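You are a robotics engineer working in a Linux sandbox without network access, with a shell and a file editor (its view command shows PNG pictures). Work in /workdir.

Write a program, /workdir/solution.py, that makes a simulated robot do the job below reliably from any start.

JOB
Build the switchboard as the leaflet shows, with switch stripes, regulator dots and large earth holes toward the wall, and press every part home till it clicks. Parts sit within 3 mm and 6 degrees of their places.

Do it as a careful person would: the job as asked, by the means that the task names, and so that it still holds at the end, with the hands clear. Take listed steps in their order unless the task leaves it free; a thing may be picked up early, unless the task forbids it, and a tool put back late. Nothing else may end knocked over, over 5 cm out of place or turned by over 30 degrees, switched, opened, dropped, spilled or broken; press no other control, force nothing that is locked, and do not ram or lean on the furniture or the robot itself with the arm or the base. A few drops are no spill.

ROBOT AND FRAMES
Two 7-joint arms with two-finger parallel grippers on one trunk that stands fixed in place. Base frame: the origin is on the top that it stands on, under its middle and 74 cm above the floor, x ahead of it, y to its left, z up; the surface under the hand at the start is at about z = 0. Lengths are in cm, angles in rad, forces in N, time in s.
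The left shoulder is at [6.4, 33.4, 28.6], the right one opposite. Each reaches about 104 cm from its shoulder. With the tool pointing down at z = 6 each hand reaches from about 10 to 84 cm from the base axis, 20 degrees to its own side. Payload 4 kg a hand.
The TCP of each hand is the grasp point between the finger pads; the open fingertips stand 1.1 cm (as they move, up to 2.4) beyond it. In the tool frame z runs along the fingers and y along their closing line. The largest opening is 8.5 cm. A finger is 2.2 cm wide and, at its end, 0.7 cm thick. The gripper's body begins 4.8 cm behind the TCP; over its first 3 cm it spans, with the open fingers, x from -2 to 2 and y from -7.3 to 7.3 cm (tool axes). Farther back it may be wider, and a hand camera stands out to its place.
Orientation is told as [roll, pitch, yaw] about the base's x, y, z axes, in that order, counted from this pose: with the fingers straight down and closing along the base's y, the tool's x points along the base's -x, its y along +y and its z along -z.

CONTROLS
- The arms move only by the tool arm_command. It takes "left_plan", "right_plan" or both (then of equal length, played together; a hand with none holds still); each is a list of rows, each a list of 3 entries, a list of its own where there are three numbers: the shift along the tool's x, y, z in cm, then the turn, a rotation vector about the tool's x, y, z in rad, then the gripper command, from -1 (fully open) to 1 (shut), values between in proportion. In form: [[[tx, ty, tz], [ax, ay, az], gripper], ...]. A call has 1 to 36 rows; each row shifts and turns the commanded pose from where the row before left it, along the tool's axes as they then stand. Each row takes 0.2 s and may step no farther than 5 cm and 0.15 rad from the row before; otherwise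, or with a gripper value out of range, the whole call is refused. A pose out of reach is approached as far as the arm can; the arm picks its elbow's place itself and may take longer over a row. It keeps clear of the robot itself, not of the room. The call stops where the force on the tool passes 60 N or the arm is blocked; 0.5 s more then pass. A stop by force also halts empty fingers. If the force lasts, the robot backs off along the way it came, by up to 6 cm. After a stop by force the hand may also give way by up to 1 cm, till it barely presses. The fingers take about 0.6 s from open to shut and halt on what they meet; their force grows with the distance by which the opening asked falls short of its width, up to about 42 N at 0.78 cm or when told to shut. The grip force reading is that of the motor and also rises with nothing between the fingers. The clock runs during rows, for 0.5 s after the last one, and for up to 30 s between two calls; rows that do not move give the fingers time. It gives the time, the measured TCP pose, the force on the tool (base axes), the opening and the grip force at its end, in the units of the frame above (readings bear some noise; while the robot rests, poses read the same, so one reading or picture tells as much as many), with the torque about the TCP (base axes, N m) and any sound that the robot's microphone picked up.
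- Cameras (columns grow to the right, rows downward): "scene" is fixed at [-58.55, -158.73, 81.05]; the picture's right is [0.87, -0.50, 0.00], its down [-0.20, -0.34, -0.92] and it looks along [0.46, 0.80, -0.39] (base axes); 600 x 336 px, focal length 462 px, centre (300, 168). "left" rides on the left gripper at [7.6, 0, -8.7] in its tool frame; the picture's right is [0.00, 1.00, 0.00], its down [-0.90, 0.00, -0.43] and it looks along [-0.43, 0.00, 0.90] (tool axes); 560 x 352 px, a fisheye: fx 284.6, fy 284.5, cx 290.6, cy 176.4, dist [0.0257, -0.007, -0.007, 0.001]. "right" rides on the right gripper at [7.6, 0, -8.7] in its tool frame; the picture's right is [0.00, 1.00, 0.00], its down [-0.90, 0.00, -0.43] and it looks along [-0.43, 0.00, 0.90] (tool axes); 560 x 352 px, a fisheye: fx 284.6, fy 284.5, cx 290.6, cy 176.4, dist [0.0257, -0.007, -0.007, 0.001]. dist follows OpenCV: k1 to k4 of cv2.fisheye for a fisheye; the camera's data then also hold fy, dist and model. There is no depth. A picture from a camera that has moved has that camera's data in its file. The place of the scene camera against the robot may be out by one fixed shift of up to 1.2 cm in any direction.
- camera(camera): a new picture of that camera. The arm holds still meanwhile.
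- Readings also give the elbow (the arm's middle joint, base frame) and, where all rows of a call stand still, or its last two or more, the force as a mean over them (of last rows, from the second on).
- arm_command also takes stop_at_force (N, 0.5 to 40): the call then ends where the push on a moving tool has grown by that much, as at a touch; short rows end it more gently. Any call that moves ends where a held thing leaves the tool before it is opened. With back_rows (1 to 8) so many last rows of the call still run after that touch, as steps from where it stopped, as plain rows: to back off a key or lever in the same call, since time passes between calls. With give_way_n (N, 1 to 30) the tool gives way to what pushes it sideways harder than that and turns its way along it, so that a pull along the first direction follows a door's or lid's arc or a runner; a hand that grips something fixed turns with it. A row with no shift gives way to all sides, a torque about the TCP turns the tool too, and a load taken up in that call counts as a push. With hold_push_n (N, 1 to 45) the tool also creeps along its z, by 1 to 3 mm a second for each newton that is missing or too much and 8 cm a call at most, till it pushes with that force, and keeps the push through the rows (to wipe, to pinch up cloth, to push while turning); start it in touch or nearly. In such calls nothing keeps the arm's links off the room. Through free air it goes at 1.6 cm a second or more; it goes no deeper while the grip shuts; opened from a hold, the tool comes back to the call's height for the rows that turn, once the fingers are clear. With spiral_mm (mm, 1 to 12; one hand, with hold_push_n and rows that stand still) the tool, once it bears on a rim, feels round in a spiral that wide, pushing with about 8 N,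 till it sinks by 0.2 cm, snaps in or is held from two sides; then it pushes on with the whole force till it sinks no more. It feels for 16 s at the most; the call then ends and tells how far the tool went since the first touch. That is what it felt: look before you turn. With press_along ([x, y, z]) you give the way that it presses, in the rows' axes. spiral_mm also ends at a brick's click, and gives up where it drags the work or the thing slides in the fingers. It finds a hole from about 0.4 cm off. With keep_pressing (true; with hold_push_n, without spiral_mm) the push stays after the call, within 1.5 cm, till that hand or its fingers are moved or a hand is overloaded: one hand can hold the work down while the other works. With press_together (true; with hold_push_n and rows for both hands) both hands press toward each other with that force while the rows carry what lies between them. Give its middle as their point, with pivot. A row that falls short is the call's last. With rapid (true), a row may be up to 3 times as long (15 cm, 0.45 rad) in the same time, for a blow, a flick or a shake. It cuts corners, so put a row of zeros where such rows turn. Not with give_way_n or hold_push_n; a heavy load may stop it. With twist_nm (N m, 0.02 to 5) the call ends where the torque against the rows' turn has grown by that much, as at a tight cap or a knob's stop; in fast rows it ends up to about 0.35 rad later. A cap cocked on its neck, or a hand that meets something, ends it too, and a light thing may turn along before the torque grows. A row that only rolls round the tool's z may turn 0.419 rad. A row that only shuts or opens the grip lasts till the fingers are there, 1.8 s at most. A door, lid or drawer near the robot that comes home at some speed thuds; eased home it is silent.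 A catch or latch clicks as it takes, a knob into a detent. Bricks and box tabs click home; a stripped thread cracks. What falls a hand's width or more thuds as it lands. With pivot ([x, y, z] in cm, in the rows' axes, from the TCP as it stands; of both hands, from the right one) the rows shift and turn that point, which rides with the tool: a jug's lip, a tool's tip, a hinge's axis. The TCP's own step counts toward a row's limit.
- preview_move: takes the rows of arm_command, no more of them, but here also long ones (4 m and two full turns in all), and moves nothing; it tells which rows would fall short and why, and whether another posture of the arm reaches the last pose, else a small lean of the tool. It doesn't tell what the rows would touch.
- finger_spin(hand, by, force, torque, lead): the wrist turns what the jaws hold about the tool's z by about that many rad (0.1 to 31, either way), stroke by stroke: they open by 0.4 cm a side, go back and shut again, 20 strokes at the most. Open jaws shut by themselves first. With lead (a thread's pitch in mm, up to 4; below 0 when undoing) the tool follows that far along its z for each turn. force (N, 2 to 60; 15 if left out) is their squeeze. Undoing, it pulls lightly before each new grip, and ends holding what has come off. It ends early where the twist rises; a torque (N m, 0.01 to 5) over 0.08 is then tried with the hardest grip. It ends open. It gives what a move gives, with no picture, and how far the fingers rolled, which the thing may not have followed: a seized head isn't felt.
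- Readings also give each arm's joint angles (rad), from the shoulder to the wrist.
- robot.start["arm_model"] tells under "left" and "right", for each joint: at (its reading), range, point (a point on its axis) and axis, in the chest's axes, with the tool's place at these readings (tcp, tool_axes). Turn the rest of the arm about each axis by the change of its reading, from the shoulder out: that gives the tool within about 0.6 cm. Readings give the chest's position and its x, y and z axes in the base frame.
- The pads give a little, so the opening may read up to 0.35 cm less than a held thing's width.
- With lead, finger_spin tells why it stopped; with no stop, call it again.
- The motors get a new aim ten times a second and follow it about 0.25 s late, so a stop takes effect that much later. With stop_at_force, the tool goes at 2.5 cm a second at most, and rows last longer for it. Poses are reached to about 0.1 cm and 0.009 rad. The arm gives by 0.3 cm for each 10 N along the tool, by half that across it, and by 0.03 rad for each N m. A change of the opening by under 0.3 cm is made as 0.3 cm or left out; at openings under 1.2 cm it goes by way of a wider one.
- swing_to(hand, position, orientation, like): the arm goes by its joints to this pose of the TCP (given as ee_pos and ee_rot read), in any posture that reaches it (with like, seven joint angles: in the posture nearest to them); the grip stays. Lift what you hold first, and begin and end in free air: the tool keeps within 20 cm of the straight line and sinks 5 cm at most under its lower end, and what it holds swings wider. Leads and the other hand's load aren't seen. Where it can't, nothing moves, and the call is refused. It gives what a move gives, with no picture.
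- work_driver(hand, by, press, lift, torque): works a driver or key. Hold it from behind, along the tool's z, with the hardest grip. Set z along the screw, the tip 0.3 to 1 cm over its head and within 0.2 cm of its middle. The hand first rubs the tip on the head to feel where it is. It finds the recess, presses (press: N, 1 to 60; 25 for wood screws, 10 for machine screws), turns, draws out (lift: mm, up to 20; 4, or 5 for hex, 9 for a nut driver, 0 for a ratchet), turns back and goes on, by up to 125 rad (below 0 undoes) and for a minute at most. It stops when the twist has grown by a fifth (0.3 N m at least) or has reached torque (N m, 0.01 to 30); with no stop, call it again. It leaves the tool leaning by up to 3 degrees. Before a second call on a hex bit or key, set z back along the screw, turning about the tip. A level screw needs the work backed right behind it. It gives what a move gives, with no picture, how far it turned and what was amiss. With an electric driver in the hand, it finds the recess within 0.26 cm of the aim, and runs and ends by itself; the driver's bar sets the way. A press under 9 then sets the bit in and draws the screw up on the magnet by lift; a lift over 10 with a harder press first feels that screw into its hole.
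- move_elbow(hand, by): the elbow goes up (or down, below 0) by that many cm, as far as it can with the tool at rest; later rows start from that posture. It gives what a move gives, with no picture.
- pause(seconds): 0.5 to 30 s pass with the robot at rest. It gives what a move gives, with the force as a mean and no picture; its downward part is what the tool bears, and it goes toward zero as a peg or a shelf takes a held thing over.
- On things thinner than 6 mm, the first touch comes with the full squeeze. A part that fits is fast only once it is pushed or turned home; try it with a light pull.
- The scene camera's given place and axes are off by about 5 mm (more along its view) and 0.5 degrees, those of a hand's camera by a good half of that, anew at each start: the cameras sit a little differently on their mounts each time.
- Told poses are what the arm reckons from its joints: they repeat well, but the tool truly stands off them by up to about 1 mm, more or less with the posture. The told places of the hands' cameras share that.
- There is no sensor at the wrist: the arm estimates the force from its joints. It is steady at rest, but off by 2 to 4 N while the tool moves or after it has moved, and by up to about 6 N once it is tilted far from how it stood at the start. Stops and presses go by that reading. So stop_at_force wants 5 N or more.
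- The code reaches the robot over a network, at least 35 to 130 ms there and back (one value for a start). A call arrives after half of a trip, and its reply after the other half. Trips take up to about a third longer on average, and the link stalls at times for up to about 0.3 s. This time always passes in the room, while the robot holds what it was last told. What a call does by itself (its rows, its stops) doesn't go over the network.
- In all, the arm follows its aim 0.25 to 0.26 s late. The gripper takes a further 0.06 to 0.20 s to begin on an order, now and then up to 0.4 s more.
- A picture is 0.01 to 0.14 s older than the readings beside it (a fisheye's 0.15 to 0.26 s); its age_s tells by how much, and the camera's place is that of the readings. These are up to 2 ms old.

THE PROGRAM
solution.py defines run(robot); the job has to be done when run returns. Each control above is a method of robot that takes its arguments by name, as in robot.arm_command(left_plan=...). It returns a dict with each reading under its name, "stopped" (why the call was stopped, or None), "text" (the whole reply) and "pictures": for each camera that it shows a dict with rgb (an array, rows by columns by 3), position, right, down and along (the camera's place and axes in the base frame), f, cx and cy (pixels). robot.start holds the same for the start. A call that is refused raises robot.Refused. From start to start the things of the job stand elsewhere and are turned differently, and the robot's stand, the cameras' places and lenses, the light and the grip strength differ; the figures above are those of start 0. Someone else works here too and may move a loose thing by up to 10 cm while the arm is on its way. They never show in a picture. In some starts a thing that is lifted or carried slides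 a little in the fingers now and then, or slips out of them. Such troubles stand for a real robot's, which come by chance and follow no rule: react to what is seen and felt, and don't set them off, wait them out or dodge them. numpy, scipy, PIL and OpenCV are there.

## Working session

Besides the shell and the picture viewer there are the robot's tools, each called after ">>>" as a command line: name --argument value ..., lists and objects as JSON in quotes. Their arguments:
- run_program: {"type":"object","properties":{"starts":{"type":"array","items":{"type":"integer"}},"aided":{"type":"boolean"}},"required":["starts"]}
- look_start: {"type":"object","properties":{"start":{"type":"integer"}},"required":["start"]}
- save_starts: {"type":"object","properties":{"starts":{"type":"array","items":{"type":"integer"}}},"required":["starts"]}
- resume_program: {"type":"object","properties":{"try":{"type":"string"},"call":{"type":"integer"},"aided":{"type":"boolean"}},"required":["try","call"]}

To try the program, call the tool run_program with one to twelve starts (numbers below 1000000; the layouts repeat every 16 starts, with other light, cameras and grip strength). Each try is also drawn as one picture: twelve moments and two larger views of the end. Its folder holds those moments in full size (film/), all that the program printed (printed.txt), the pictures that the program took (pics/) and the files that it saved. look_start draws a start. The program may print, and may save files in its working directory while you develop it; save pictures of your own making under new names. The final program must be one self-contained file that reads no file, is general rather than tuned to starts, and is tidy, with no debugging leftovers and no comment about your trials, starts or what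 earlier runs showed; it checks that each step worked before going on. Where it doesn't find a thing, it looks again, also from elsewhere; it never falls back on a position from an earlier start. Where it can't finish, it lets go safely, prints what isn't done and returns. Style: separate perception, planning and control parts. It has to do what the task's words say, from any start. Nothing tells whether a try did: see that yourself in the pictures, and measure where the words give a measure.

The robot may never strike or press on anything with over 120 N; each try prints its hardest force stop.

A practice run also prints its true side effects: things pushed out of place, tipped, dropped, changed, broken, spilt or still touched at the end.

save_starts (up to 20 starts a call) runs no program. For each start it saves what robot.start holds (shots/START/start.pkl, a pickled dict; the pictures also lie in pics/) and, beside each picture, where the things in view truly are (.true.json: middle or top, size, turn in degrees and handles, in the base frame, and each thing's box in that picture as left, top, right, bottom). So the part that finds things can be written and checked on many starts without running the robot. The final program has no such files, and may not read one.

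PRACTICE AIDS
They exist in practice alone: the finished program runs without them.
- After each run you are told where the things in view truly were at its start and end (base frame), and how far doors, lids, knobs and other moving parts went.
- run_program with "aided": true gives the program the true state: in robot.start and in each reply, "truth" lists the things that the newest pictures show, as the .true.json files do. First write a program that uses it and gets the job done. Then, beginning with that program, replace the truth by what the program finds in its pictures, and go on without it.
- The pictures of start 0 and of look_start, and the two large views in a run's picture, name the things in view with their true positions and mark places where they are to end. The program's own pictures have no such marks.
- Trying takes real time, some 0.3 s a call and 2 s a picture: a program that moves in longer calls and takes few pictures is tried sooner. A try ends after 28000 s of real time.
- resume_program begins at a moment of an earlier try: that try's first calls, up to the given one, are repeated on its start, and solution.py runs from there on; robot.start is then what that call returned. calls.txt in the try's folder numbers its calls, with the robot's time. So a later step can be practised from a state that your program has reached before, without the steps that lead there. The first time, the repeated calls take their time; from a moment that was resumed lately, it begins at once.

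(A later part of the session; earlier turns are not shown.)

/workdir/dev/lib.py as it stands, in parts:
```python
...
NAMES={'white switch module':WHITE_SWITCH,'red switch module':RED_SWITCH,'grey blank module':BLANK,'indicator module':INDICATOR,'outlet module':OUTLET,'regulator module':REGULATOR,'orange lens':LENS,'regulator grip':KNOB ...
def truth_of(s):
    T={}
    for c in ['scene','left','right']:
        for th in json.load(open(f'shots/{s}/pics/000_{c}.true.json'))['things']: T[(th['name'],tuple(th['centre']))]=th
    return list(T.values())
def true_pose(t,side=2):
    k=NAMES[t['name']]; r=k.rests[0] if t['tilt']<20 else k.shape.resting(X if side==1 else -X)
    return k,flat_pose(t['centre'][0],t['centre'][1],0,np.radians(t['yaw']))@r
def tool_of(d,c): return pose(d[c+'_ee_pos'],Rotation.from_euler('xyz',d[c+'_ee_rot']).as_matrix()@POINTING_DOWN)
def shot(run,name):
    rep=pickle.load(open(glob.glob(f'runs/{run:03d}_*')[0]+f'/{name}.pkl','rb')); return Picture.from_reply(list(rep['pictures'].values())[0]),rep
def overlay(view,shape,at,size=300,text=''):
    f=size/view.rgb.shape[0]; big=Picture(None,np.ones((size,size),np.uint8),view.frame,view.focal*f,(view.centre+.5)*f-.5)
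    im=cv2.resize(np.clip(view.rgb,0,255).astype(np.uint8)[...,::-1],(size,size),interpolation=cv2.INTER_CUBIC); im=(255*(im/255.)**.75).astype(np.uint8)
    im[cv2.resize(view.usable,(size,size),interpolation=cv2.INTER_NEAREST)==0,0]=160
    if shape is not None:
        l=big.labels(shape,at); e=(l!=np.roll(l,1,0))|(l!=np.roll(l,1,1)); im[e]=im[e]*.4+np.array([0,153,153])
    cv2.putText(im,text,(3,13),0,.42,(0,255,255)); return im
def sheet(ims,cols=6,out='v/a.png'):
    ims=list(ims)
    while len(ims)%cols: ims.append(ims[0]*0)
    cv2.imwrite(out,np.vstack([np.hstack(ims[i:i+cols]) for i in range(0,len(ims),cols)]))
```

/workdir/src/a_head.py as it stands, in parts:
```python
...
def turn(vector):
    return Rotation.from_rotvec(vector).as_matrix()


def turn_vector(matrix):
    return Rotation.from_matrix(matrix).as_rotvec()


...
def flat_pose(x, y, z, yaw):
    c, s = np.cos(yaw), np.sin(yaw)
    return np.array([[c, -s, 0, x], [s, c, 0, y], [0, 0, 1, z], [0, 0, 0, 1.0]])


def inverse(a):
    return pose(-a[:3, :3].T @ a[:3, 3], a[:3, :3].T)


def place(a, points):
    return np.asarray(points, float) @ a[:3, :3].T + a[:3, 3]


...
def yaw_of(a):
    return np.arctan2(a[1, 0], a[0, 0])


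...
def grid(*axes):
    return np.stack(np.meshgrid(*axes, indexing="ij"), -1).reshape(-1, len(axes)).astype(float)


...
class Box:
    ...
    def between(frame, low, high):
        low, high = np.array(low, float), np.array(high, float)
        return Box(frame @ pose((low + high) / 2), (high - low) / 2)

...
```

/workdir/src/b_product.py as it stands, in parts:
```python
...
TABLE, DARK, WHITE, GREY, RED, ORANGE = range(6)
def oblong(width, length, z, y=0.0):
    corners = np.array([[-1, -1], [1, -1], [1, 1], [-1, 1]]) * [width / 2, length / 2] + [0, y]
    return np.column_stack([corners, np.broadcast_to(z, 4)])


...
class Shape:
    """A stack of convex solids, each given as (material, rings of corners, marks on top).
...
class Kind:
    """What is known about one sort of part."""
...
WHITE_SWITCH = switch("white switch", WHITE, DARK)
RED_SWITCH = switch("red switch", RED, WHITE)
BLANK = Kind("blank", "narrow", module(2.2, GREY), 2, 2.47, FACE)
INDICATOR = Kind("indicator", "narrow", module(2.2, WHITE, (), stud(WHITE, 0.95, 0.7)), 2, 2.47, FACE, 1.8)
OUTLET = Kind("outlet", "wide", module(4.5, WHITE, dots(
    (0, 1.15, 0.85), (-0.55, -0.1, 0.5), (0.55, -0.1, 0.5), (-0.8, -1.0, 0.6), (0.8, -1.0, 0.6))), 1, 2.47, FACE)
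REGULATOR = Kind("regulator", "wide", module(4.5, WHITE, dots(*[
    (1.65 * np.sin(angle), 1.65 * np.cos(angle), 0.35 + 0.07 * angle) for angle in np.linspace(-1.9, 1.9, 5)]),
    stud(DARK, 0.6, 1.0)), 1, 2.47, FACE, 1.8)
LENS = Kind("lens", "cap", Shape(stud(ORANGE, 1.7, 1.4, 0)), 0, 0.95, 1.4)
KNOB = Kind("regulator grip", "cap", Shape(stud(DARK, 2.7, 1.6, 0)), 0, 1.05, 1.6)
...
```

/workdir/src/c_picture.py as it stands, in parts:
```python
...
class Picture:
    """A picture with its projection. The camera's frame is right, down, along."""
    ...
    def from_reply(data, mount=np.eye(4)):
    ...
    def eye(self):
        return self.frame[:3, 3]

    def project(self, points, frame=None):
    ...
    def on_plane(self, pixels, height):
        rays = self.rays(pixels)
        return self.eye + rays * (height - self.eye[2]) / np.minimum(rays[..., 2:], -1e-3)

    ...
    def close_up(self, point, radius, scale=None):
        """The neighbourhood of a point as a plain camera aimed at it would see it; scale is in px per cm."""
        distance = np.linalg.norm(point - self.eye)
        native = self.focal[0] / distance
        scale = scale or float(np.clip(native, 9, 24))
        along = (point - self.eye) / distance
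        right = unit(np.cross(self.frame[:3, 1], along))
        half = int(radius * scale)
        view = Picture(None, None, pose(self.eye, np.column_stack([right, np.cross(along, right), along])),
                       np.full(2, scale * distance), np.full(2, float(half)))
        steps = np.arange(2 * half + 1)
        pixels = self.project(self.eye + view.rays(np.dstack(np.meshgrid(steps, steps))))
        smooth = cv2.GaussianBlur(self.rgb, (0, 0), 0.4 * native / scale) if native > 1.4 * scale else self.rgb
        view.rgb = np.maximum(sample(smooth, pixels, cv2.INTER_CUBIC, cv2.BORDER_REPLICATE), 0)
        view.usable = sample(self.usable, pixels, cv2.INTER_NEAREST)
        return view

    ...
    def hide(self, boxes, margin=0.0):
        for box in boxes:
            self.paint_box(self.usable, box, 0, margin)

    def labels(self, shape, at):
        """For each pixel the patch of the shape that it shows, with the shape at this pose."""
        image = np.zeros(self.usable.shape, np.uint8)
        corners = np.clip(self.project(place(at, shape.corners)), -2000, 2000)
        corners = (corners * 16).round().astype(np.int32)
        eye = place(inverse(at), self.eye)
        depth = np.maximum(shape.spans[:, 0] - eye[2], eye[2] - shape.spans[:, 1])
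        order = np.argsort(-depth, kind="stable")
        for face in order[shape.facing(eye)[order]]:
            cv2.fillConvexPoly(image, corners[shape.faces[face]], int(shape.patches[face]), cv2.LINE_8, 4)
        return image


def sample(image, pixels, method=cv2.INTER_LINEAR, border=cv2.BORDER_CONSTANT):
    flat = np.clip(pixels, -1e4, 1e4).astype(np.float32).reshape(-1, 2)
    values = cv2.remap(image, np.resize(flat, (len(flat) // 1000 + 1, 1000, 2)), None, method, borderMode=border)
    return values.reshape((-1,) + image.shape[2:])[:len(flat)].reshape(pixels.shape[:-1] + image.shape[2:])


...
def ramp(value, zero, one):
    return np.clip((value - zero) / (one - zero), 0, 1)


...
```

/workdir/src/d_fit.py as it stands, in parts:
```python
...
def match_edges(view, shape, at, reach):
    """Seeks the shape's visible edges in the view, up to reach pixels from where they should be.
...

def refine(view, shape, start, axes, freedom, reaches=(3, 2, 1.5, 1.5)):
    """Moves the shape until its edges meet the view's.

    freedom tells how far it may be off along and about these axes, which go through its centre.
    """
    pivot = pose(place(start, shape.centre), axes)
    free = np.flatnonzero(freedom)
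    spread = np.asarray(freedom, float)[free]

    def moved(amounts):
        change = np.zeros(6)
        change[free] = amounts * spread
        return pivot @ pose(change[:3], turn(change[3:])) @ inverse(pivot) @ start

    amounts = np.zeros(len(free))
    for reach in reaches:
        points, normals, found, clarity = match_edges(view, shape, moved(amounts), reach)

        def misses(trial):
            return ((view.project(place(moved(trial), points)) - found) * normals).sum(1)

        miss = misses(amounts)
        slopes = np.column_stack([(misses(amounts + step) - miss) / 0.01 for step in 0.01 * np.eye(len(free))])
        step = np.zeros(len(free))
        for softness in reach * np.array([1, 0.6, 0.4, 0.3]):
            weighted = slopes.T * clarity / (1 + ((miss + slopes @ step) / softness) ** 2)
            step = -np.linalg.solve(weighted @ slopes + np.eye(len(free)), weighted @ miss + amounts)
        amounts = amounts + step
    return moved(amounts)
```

View /workdir/v/a.png

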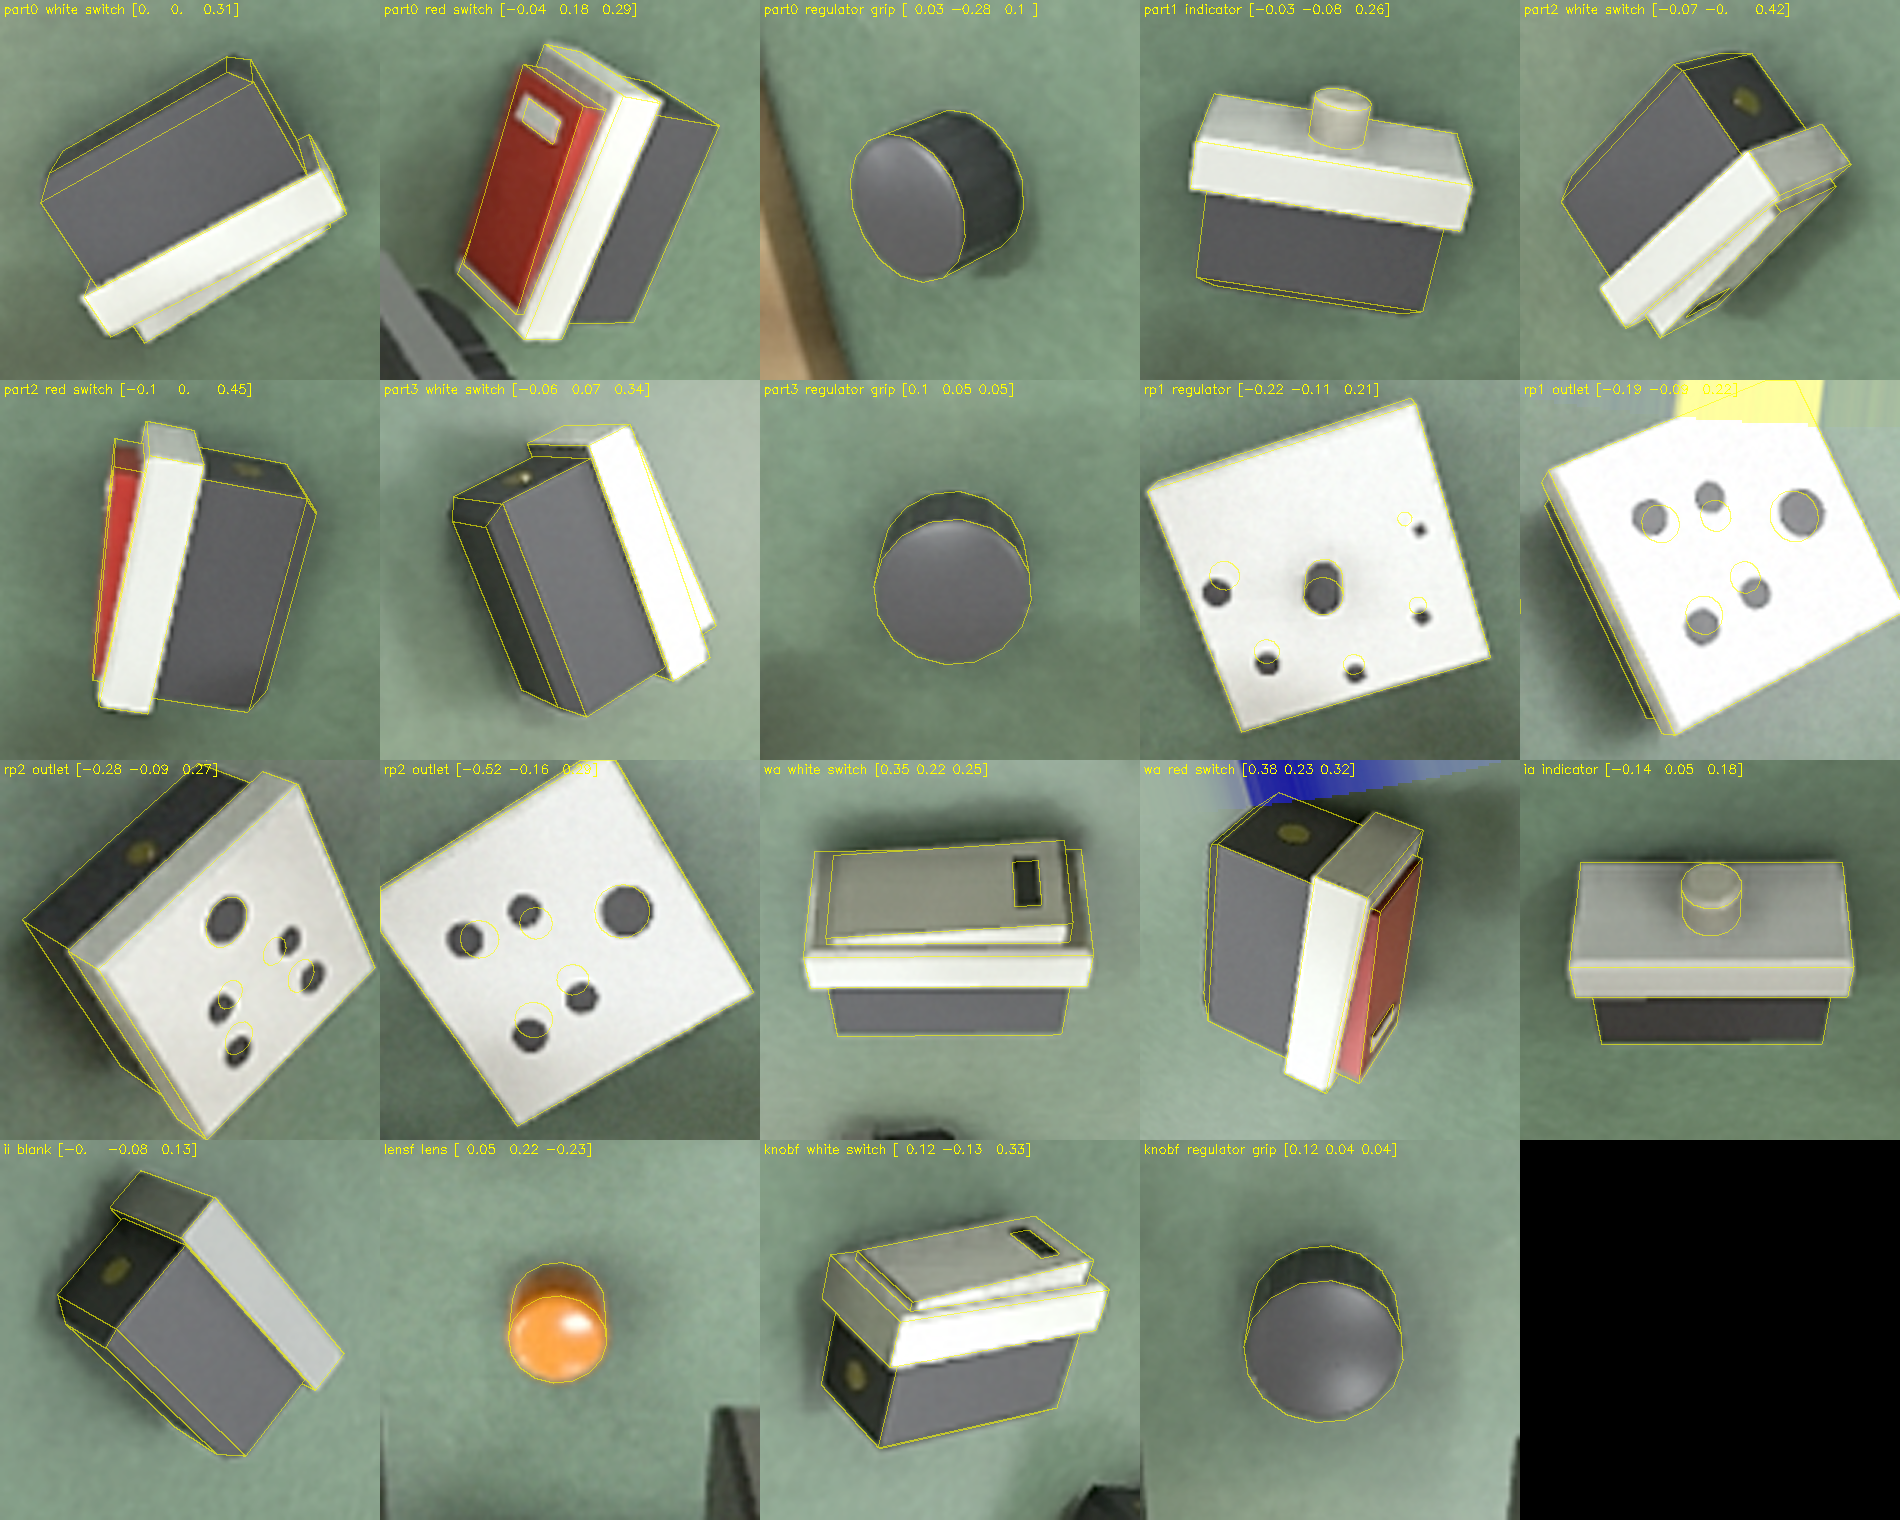

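```bash
cd /workdir; cat >> src/b_product.py <<'E'


def cover_shape():
    def bar(width, length, x, y):
        return WHITE, [oblong(width, length, z, y) + X * x for z in (0, 0.7)], ()

    return Shape(bar(18.6, 2.8, 0, 0), bar(18.6, 2.1, 0, 7.15), bar(18.6, 2.1, 0, -7.15),
                 bar(2.1, 16.4, 10.35, 0), bar(2.1, 16.4, -10.35, 0))


COVER = Kind("cover", "cover", cover_shape(), 2, 0.5, 0.7)

PITCH, ROW, BOARD_TOP, BATTEN = 2.3, 3.75, 5.15, 1.6


@dataclass(eq=False)
class Seat:
    """Where a part belongs: its column, its row (1 is at the wall) and its foot over the board's top."""
    kind: Kind
    column: float
    row: int
    foot: float = -2.0

    def pose(self, board):
        return board @ pose((self.column * PITCH, self.row * ROW, self.foot))


LEAFLET = [
    Seat(WHITE_SWITCH, -3.5, 1), Seat(WHITE_SWITCH, -2.5, 1), Seat(WHITE_SWITCH, -1.5, 1), Seat(BLANK, -0.5, 1),
    Seat(WHITE_SWITCH, 0.5, 1), Seat(WHITE_SWITCH, 1.5, 1), Seat(REGULATOR, 3, 1),
    Seat(OUTLET, -3, -1), Seat(RED_SWITCH, -1.5, -1), Seat(INDICATOR, -0.5, -1),
    Seat(BLANK, 0.5, -1), Seat(RED_SWITCH, 1.5, -1), Seat(OUTLET, 3, -1),
    Seat(LENS, -0.5, -1, 0.9), Seat(KNOB, 3, 1, 0.95),
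    Seat(COVER, 0, 0, 0.05),
]


def board_shape():
    slots = [(DARK, oblong(seat.kind.shape.high[0] * 2 - 0.12, 4.09, 0, seat.row * ROW) + X * seat.column * PITCH)
             for seat in LEAFLET if seat.foot < 0]
    rim = [oblong(22.2, 15.8, -0.01), oblong(22.2, 15.8, 0)]
    return Shape((WHITE, rim, [(GREY, oblong(21.78, 15.4, 0)), *slots]))


BOARD = board_shape()
E
python3 - <<'E'
import re
s=open('/workdir/src/c_picture.py').read()
s=s.replace('''        order = np.argsort(-depth, kind="stable")
''','''        order = np.lexsort((shape.normals[:, 2].round(2), -depth))
''').replace("scale = scale or float(np.clip(native, 9, 24))","scale = scale or float(np.clip(native, 9, min(24, 280 / radius)))")
open('/workdir/src/c_picture.py','w').write(s)
s=open('/workdir/src/d_fit.py').read()
s=s[:s.index('def refine(')]+'''def adjust(views, shape, poses, count, reaches):
    """Finds count unknowns, each expected within about 1, so that the shape's edges meet those in the views.

    poses(unknowns) gives the shape's pose for each view.
    """
    unknowns = np.zeros(count)
    for reach in reaches:
        matches = [match_edges(view, shape, at, reach) for view, at in zip(views, poses(unknowns))]
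        clarity = np.concatenate([match[3] for match in matches])

        def misses(trial):
            return np.concatenate([((view.project(place(at, points)) - found) * normals).sum(1)
                                   for view, at, (points, normals, found, _) in zip(views, poses(trial), matches)])

        miss = misses(unknowns)
        slopes = np.column_stack([(misses(unknowns + step) - miss) / 0.01 for step in 0.01 * np.eye(count)])
        step = np.zeros(count)
        for softness in reach * np.array([1, 0.6, 0.4, 0.3]):
            weighted = slopes.T * clarity / (1 + ((miss + slopes @ step) / softness) ** 2)
            step = -np.linalg.solve(weighted @ slopes + np.eye(count), weighted @ miss + unknowns)
        unknowns = unknowns + step
    return unknowns


def nudge(amounts):
    return pose(amounts[:3], turn(amounts[3:]))


def refine(view, shape, start, axes, freedom, reaches=(3, 2, 1.5, 1.5)):
    """The pose at which the shape fits; freedom is how far it may be off along and about these axes."""
    pivot = pose(place(start, shape.centre), axes)
    spread = np.diag(freedom)[np.flatnonzero(freedom)]

    def poses(unknowns):
        return [pivot @ nudge(unknowns @ spread) @ inverse(pivot) @ start]

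    return poses(adjust([view], shape, poses, len(spread), reaches))[0]


def agreement(view, shape, at):
    """The share of the shape's visible edges that the view shows in their place."""
    points, normals, found, clarity = match_edges(view, shape, at, 3)
    miss = ((view.project(place(at, points)) - found) * normals).sum(1)
    return float((ramp(clarity, 0, 0.3) * ramp(np.abs(miss), 1.6, 0.6)).sum() / (len(points) + 3))


def calibrate(pictures, board, leeway):
    """The board's pose and the error of the camera's mount, from several pictures of the empty board."""
    views = [picture.close_up(board[:3, 3], 16) for picture in pictures]
    spread = np.diag([1, 1, 0.3, 0, 0, 0.05])[[0, 1, 2, 5]] * leeway

    def solution(unknowns):
        return board @ nudge(unknowns[:4] @ spread), nudge(unknowns[4:] * np.repeat([0.12, 0.002], 3))

    def poses(unknowns):
        at, mount = solution(unknowns)
        return [picture.frame @ inverse(mount) @ inverse(picture.frame) @ at for picture in pictures]

    best = adjust(views, BOARD, poses, 10, (8, 6, 4, 3, 2, 1.5, 1.5))
    return *solution(best), np.median([agreement(view, BOARD, at) for view, at in zip(views, poses(best))])
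'''
open('/workdir/src/d_fit.py','w').write(s)
E
cat > dev/t2.py <<'E'
exec(open('/workdir/dev/lib.py').read())
def own(p,rep,o=8.5):
    t=tipz(o); h=o/2; out=[]; tool=pose(*rep['pose'])
    for s in (-1,1):
        for x,y,z in ((1.1,(h,h+1.45),(t-4,t)),(1.9,(h,h+3.4),(t-6.5,t-3.6))):
            out.append(Box.between(tool,(-x,min(s*y[0],s*y[1]),z[0]),(x,max(s*y[0],s*y[1]),z[1])))
    p.hide(out,.15); return p
def tipz(o): return 2.4-5.69+np.sqrt(32.66-(o/2-.5)**2)
ims=[]; M={}
for side,n in (('L',7),('R',6)):
  for sel in (range(n),range(4),range(n-3,n)):
    P=[own(*shot(4,f'cal{side}{i}')) for i in sel]
    t=time.time(); b,m,ag=calibrate(P,flat_pose(30.1,-15.1,5.15,np.radians(-90)),1.)
    print(side,b[:3,3].round(3),np.degrees(yaw_of(b)).round(2),m[:3,3].round(2),(turn_vector(m[:3,:3])*1000).round(1),ag,time.time()-t)
    if len(P)==n:
      M[side]=(b,m)
      for p in P[:3]:
        p.frame=p.frame@m; v=p.close_up(b[:3,3],14); ims.append(overlay(v,BOARD,b,620))
sheet(ims,3); pickle.dump(M,open('dev/mount0.pkl','wb'))
E
python3 dev/t2.py
```

```text
Traceback (most recent call last):
  File "/workdir/dev/t2.py", line 12, in <module>
    P=[own(*shot(4,f'cal{side}{i}')) for i in sel]
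       ~~~^^^^^^^^^^^^^^^^^^^^^^^^^^
  File "/workdir/dev/t2.py", line 3, in own
    t=tipz(o); h=o/2; out=[]; tool=pose(*rep['pose'])
                                         ~~~^^^^^^^^
KeyError: 'pose'
```

View /workdir/v/a.png

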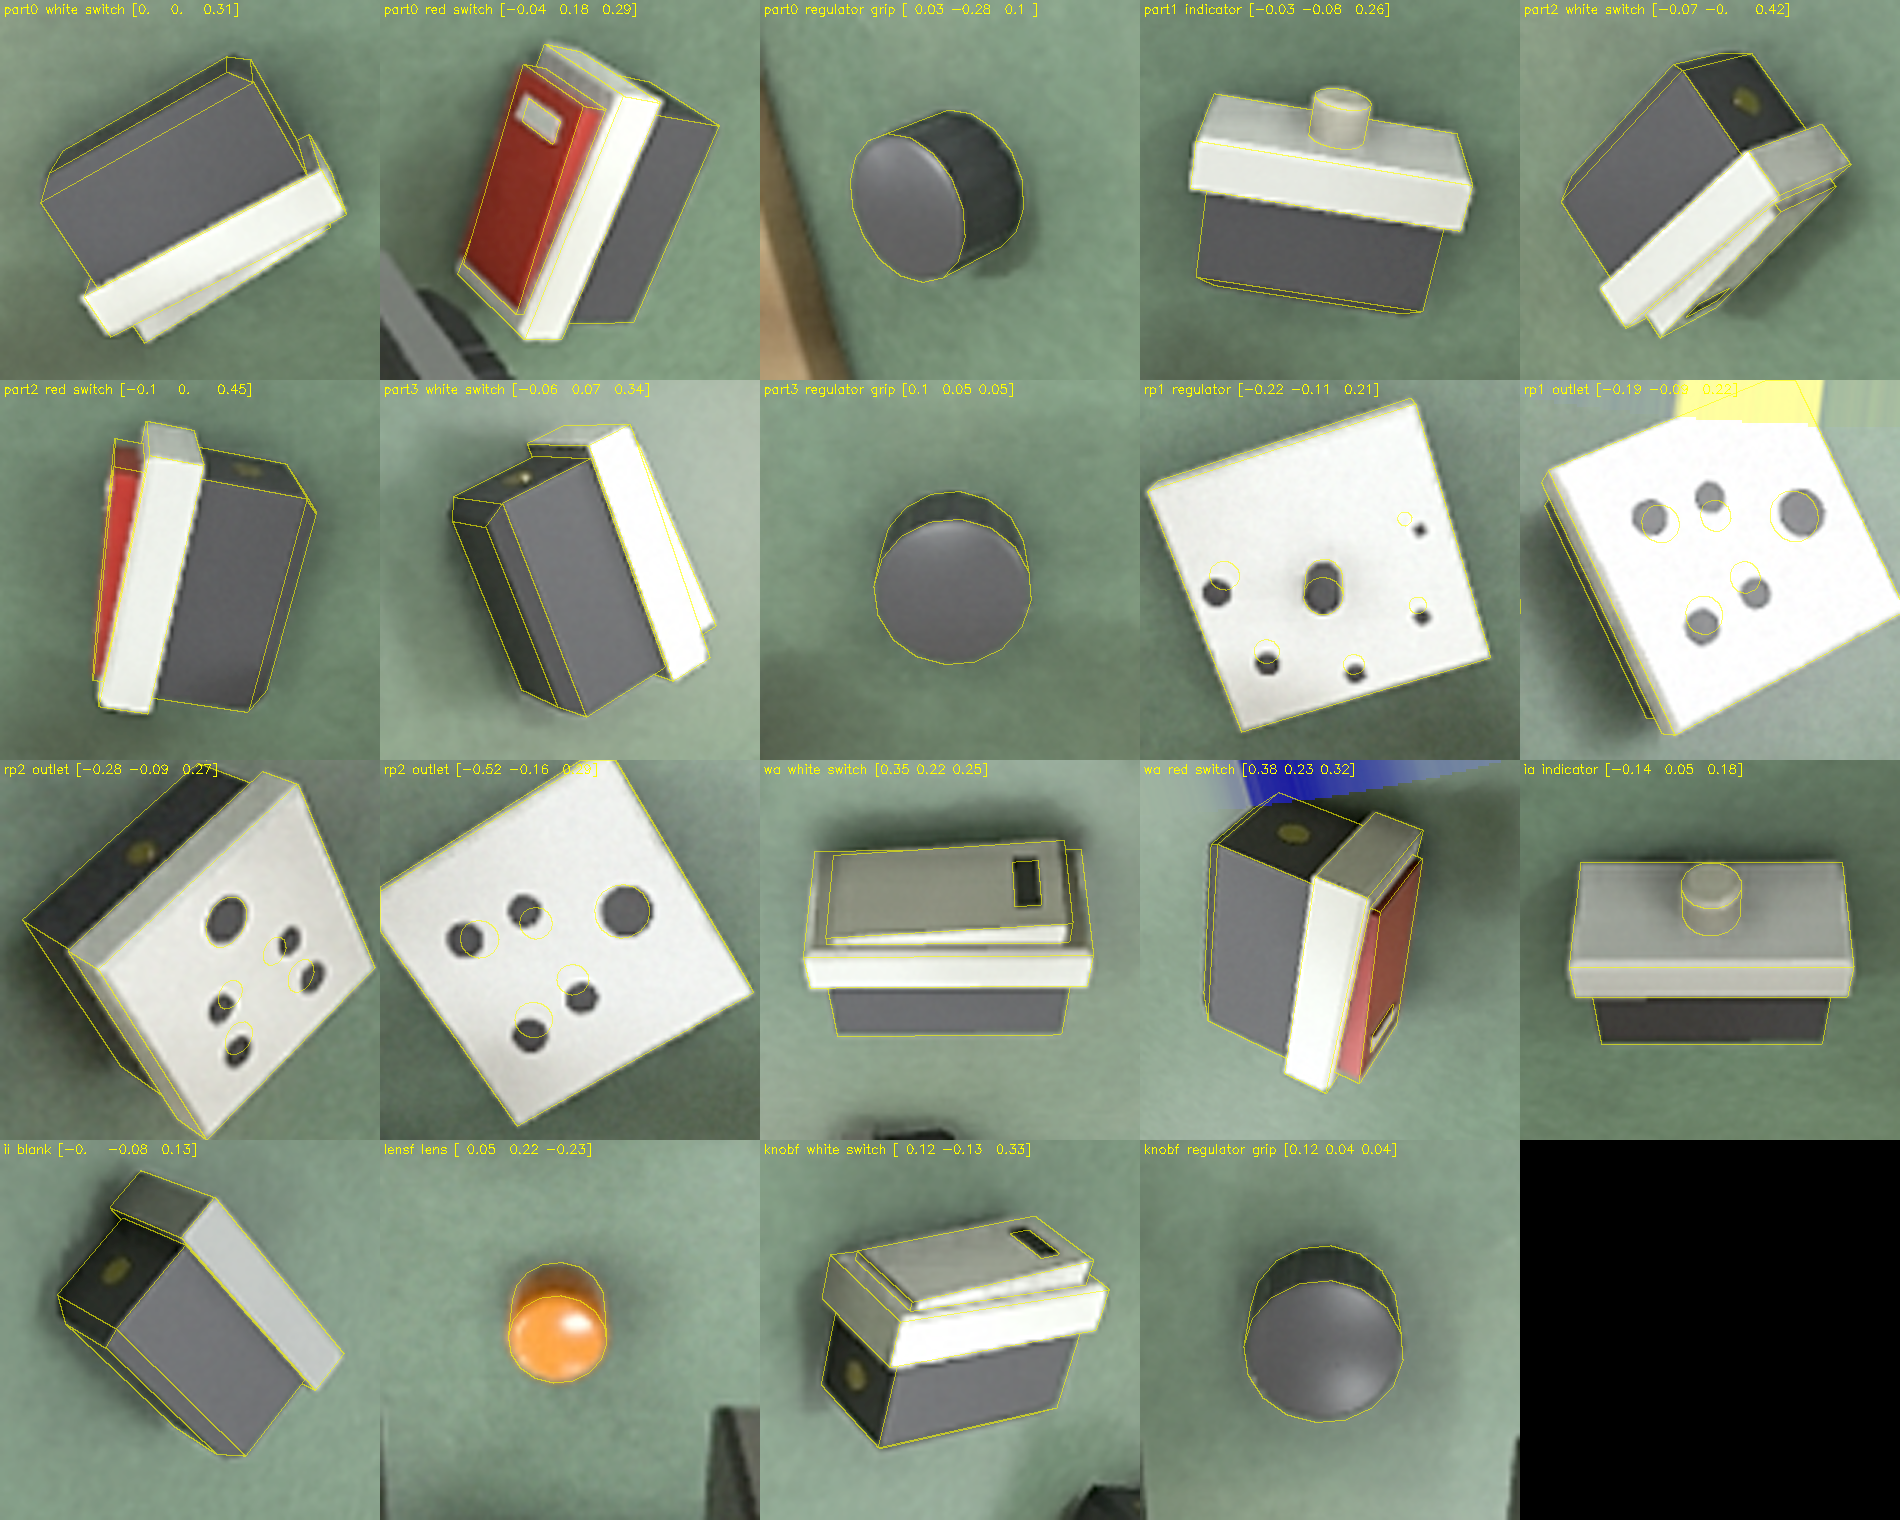

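```bash
cd /workdir; cat >> dev/lib.py <<'E'
def tipz(o): return 2.4-5.69+np.sqrt(32.66-(o/2-.5)**2)
_d=pickle.load(open('shots/0/start.pkl','rb')); CAM0=inverse(tool_of(_d,'left'))@Picture.from_reply(_d['pictures']['left']).frame
def own(p,o=8.5):
    t=tipz(o); h=o/2; out=[]; tool=p.frame@inverse(CAM0)
    for s in (-1,1):
        for x,y,z in ((1.1,(h,h+1.45),(t-4,t)),(1.9,(h,h+3.4),(t-6.5,t-3.6))):
            out.append(Box.between(tool,(-x,min(s*y[0],s*y[1]),z[0]),(x,max(s*y[0],s*y[1]),z[1])))
    p.hide(out,.15); return p
E
cat > dev/t2.py <<'E'
exec(open('/workdir/dev/lib.py').read())
for s in range(16):
    d=pickle.load(open(f'shots/{s}/start.pkl','rb')); p=Picture.from_reply(d['pictures']['left']); c=inverse(tool_of(d,'left'))@p.frame
    print(s,c[:3,3],c[:3,2],p.focal,p.centre,p.rgb.shape[:2],d['left_ee_pos'],d['right_ee_pos'],d['chest position'])
ims=[]; M={}
for side,n in (('L',7),('R',6)):
  for sel in (range(n),range(4),range(n-3,n)):
    P=[own(shot(4,f'cal{side}{i}')[0]) for i in sel]
    t=time.time(); b,m,ag=calibrate(P,flat_pose(30.1,-15.1,5.15,np.radians(-90)),1.)
    print(side,b[:3,3].round(3),np.degrees(yaw_of(b)).round(2),m[:3,3].round(2),(turn_vector(m[:3,:3])*1000).round(1),ag,time.time()-t)
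    if len(P)==n:
      M[side]=(b,m)
      for p in P[:3]:
        p.frame=p.frame@m; v=p.close_up(b[:3,3],14); ims.append(overlay(v,BOARD,b,620))
sheet(ims,3); pickle.dump(M,open('dev/mount0.pkl','wb'))
E
python3 dev/t2.py
```

```text
0 [ 7.59  0.02 -8.65] [-0.43  0.    0.9 ] [284.6 284.5] [290.6 176.4] (352, 560) [45.92, -2.19, 36.62] [42.97, -51.5, 27.3] [-0.0, -0.0, 28.59]
1 [ 7.65 -0.06 -8.69] [-0.43  0.    0.9 ] [284.6 284.5] [290.6 176.4] (352, 560) [54.09, -4.78, 28.74] [49.16, -53.85, 29.61] [-0.01, 0.0, 28.58]
2 [ 7.65  0.05 -8.66] [-0.43  0.    0.9 ] [284.6 284.5] [290.6 176.4] (352, 560) [40.03, 43.96, 33.37] [37.6, 1.68, 32.15] [-0.01, 0.01, 28.59]
3 [ 7.65 -0.   -8.69] [-0.43 -0.    0.9 ] [284.6 284.5] [290.6 176.4] (352, 560) [45.98, -2.13, 36.61] [42.8, -46.42, 36.51] [-0.01, -0.01, 28.57]
4 [ 7.71  0.04 -8.66] [-0.43 -0.    0.9 ] [284.6 284.5] [290.6 176.4] (352, 560) [42.91, 48.39, 31.76] [37.56, 0.66, 31.01] [-0.0, -0.0, 28.58]
5 [ 7.66  0.06 -8.67] [-0.43 -0.    0.9 ] [284.6 284.5] [290.6 176.4] (352, 560) [37.2, 57.24, 36.62] [37.48, 3.47, 25.86] [0.0, 0.01, 28.59]
6 [ 7.69 -0.03 -8.67] [-0.43  0.    0.9 ] [284.6 284.5] [290.6 176.4] (352, 560) [41.19, 63.0, 34.08] [37.39, 3.99, 30.55] [-0.0, -0.02, 28.58]
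7 [ 7.71  0.02 -8.66] [-0.43  0.    0.9 ] [284.6 284.5] [290.6 176.4] (352, 560) [54.05, -5.71, 28.76] [39.44, -48.74, 29.4] [-0.0, 0.0, 28.57]
8 [ 7.66  0.05 -8.63] [-0.43  0.    0.9 ] [284.6 284.5] [290.6 176.4] (352, 560) [43.27, 45.43, 30.83] [37.54, 2.84, 34.17] [-0.0, 0.0, 28.59]
9 [ 7.65 -0.08 -8.68] [-0.43  0.    0.9 ] [284.6 284.5] [290.6 176.4] (352, 560) [45.75, -4.26, 36.6] [38.69, -57.4, 31.42] [-0.0, 0.0, 28.59]
10 [ 7.67  0.05 -8.68] [-0.43  0.    0.9 ] [284.6 284.5] [290.6 176.4] (352, 560) [45.42, -7.08, 36.59] [45.92, -47.39, 31.77] [0.01, 0.01, 28.57]
11 [ 7.64  0.05 -8.65] [-0.43 -0.    0.9 ] [284.6 284.5] [290.6 176.4] (352, 560) [45.89, -3.14, 36.61] [42.94, -61.76, 30.78] [0.01, -0.0, 28.58]
12 [ 7.66  0.04 -8.7 ] [-0.43 -0.    0.9 ] [284.6 284.5] [290.6 176.4] (352, 560) [53.54, -8.98, 28.13] [42.42, -46.19, 32.92] [0.0, -0.01, 28.57]
13 [ 7.64  0.05 -8.68] [-0.43 -0.    0.9 ] [284.6 284.5] [290.6 176.4] (352, 560) [45.93, -1.37, 36.58] [45.4, -51.73, 34.38] [-0.0, 0.01, 28.57]
14 [ 7.59  0.02 -8.64] [-0.43  0.    0.9 ] [284.6 284.5] [290.6 176.4] (352, 560) [45.91, -2.91, 36.6] [43.22, -58.73, 34.24] [-0.01, -0.01, 28.58]
15 [ 7.64  0.1  -8.67] [-0.43 -0.    0.9 ] [284.6 284.5] [290.6 176.4] (352, 560) [54.16, -4.42, 29.26] [48.29, -57.7, 26.53] [-0.03, -0.0, 28.57]
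L [ 30.08 -14.94   5.18] -90.13 [ 0.07 -0.01  0.43] [-0.7 -0.7  3.5] 0.9917520734502863 0.7318229675292969
L [ 30.07 -14.94   5.23] -90.05 [0.05 0.03 0.39] [0.9 0.3 2.2] 0.9947701323915975 0.3926525115966797
L [ 30.08 -14.97   5.19] -89.98 [0.04 0.   0.42] [-1.2  0.9  1.1] 0.9907751806695315 0.29891228675842285
R [ 29.97 -14.99   5.08] -90.62 [0.23 0.09 0.51] [-1.9  1.4  1.3] 0.9869972614624187 0.6356897354125977
R [ 29.97 -14.99   5.1 ] -90.55 [0.26 0.08 0.49] [-2.6 -0.1 -0.1] 0.9896776784198816 0.40233612060546875
R [ 29.94 -14.94   5.14] -90.64 [0.22 0.19 0.45] [0.6 0.6 1.4] 0.978883595329011 0.3820345401763916
```

View /workdir/v/a.png

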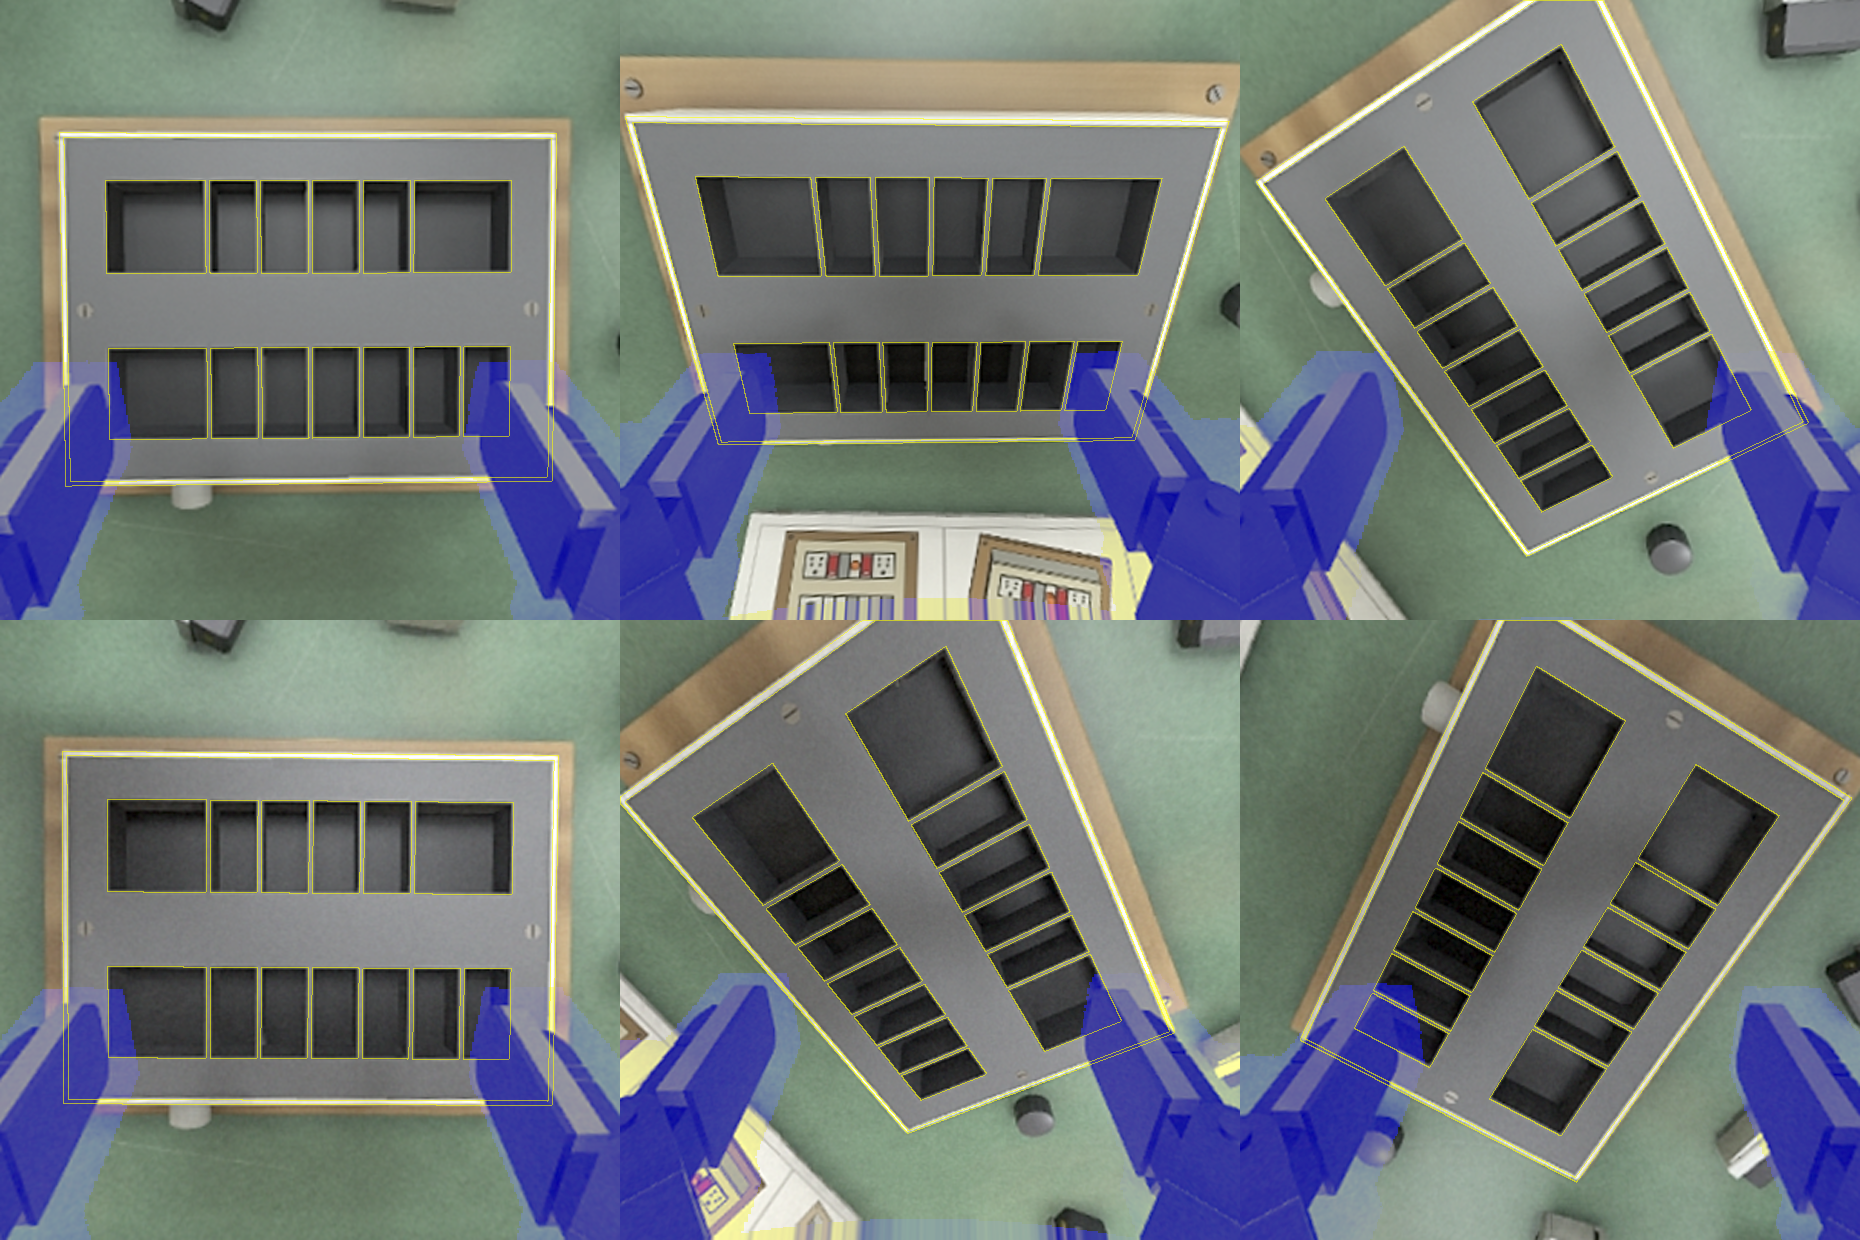

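```bash
cd /workdir; cat > dev/t3.py <<'E'
exec(open('/workdir/dev/lib.py').read())
M=pickle.load(open('dev/mount0.pkl','rb'))
def cal(run,n,o=8.5):
    p,rep=shot(run,n); own(p,o); side='L' if 'left' in rep['pictures'] else 'R'; p.tool=p.frame@inverse(CAM0); p.frame=p.frame@M[side][1]; p.side=side; return p
if __name__=='__main__':
  T=truth_of(0); ims=[]
  for run,n in [(3,'part0'),(3,'part1'),(3,'part2'),(3,'part3'),(3,'rp1'),(3,'rp2'),(6,'wa'),(6,'ia'),(6,'ii'),(9,'lensf'),(6,'knobf')]:
    p=cal(run,n)
    for t in T:
        if t['name'] not in NAMES: continue
        c=np.array(t['centre']); uv=p.project(c); d=np.linalg.norm(c-p.eye)
        if d<23 and 50<uv[0]<510 and 30<uv[1]<230:
            k,at=true_pose(t); v=p.close_up(c,3.6)
            a=refine(v,k.shape,at,np.eye(3),[.5,.5,.5,0,0,.1],(7,5,3,2,1.5,1.5)); ag=agreement(v,k.shape,a)
            v.rgb=255*(v.rgb/255)**2; b=refine(v,k.shape,a,np.eye(3),[.5,.5,.5,0,0,.1])
            print(n,k.name,a[:3,3]-at[:3,3],b[:3,3]-at[:3,3],np.degrees(turn_vector(a[:3,:3]@at[:3,:3].T)[2]).round(1),round(ag,2))
            if k.family=='wide':
                G=place(a,grid(np.arange(-2.1,2.11,.02),np.arange(-2.1,2.11,.02),[2.9])).reshape(211,211,3); g=sample(p.rgb,p.project(G)).mean(2)
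                nn,lab,st,ce=cv2.connectedComponentsWithStats((g<np.median(g)*.68).astype(np.uint8))
                print('    ',[(round(c[1]*.02-2.1,2).item(),round(c[0]*.02-2.1,2).item(),round(np.sqrt(s[4]/np.pi)*.04,2).item()) for c,s in zip(ce[1:],st[1:])])
  for run,n,z in [(3,'rp0',1.6),(9,'coverf',1.6)]:
    p=cal(run,n,8.5 if run==3 else 5); at=flat_pose(37,-49.5,1.6,np.radians(-89)); v=p.close_up(at[:3,3],15)
    a=refine(v,COVER.shape,at,np.eye(3),[.5,.5,.5,0,0,.1],(7,5,3,2,1.5,1.5)); print(a[:3,3],np.degrees(yaw_of(a)),agreement(v,COVER.shape,a)); ims.append(overlay(v,COVER.shape,a,620))
    pts,nr,f,c=match_edges(v,COVER.shape,a,4); top=pts[:,2]>.69; w=place(inverse(a),v.on_plane(f,a[2,3]+.7))
    for ax,val in ((0,9.3),(0,11.4),(1,1.4),(1,6.1),(1,8.2)):
        m=top&(np.abs(np.abs(pts[:,ax])-val)<.01)&(c>.5); print('  ',val,np.median(np.abs(w[m,ax])).round(3),m.sum())
  p=cal(9,'coverh',2.7); at=flat_pose(30,-15,6.7+1.5,np.radians(-90.4)); v=p.close_up(at[:3,3],15); a=refine(v,COVER.shape,at,np.eye(3),[.5,.5,.5,.02,.02,.1],(7,5,3,2,1.5,1.5)); print(a[:3,3],np.degrees(yaw_of(a)),agreement(v,COVER.shape,a)); ims.append(overlay(v,COVER.shape,a,620))
  sheet(ims,3)
E
python3 dev/t3.py
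```

```text
part0 white switch [0.12 0.06 0.02] [0.12 0.05 0.  ] 0.1 0.71
part0 red switch [0.06 0.02 0.14] [0.1  0.07 0.08] 0.7 0.75
part0 regulator grip [ 0.11 -0.12 -0.22] [ 0.11 -0.15 -0.23] 1.1 0.94
part1 indicator [ 0.11 -0.03 -0.08] [ 0.13 -0.03 -0.14] 0.0 0.71
part2 white switch [0.03 0.11 0.08] [0.02 0.12 0.09] 0.1 0.72
part2 red switch [0.05 0.06 0.12] [0.05 0.07 0.12] -0.6 0.83
part3 white switch [0.14 0.1  0.02] [0.15 0.09 0.03] -0.2 0.83
part3 white switch [ 0.1  -0.03  0.1 ] [ 0.08 -0.06  0.14] 0.4 0.62
part3 regulator grip [ 0.2   0.11 -0.13] [ 0.17  0.11 -0.05] -1.2 0.75
rp1 regulator [ 0.03  0.14 -0.21] [ 0.06  0.15 -0.3 ] -1.0 0.52
     [(-1.74, -0.26, 0.21), (-1.35, 1.19, 0.28), (0.08, 0.2, 0.8), (0.03, 1.84, 0.36), (1.41, 1.2, 0.44), (1.78, -0.28, 0.5)]
rp1 outlet [ 0.08  0.16 -0.21] [-0.01  0.3  -0.35] -0.7 0.49
     [(-1.83, 1.5, 0.99), (-0.95, -1.11, 0.57), (-0.85, -0.05, 0.5), (0.01, 1.3, 0.8), (0.86, -0.06, 0.5), (0.96, -1.11, 0.56)]
rp2 outlet [-0.02  0.11 -0.11] [-0.01  0.14 -0.13] -1.1 0.65
     [(-0.93, -1.24, 0.61), (-0.82, -0.19, 0.54), (0.03, 1.18, 0.84), (0.89, -0.19, 0.53), (1.0, -1.26, 0.61)]
rp2 outlet [-0.28  0.09 -0.12] [-0.25  0.1  -0.22] -1.2 0.55
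     [(-0.9, -1.2, 0.61), (-0.8, -0.15, 0.54), (0.05, 1.21, 0.83), (0.9, -0.14, 0.54), (1.01, -1.2, 0.61)]
wa white switch [0.1  0.02 0.03] [0.1  0.02 0.02] 0.1 0.69
wa red switch [ 0.17 -0.01  0.08] [0.15 0.   0.07] -0.7 0.75
ia indicator [ 0.19  0.04 -0.05] [ 0.23  0.04 -0.09] -0.2 0.68
ii blank [-0.01  0.14 -0.18] [-0.    0.15 -0.16] -0.1 0.87
lensf lens [-0.37 -0.03 -0.79] [-0.51 -0.03 -1.09] 0.6 0.82
knobf white switch [0.21 0.02 0.12] [0.22 0.01 0.14] -1.2 0.88
knobf regulator grip [ 0.06  0.2  -0.29] [ 0.06  0.19 -0.28] 3.5 0.84
[ 37.1  -49.49   1.46] -89.51493597117567 0.7937756229058123
   9.3 9.289 44
   11.4 11.384 77
   1.4 1.407 122
   6.1 6.103 119
   8.2 8.199 137
[ 37.03 -49.38   1.4 ] -89.48811605943988 0.8063490014153952
   9.3 9.293 52
   11.4 11.421 31
   1.4 1.399 120
   6.1 6.112 72
   8.2 8.172 101
[ 30.06 -14.86   8.07] -90.71293293909636 0.8395252926188591
```

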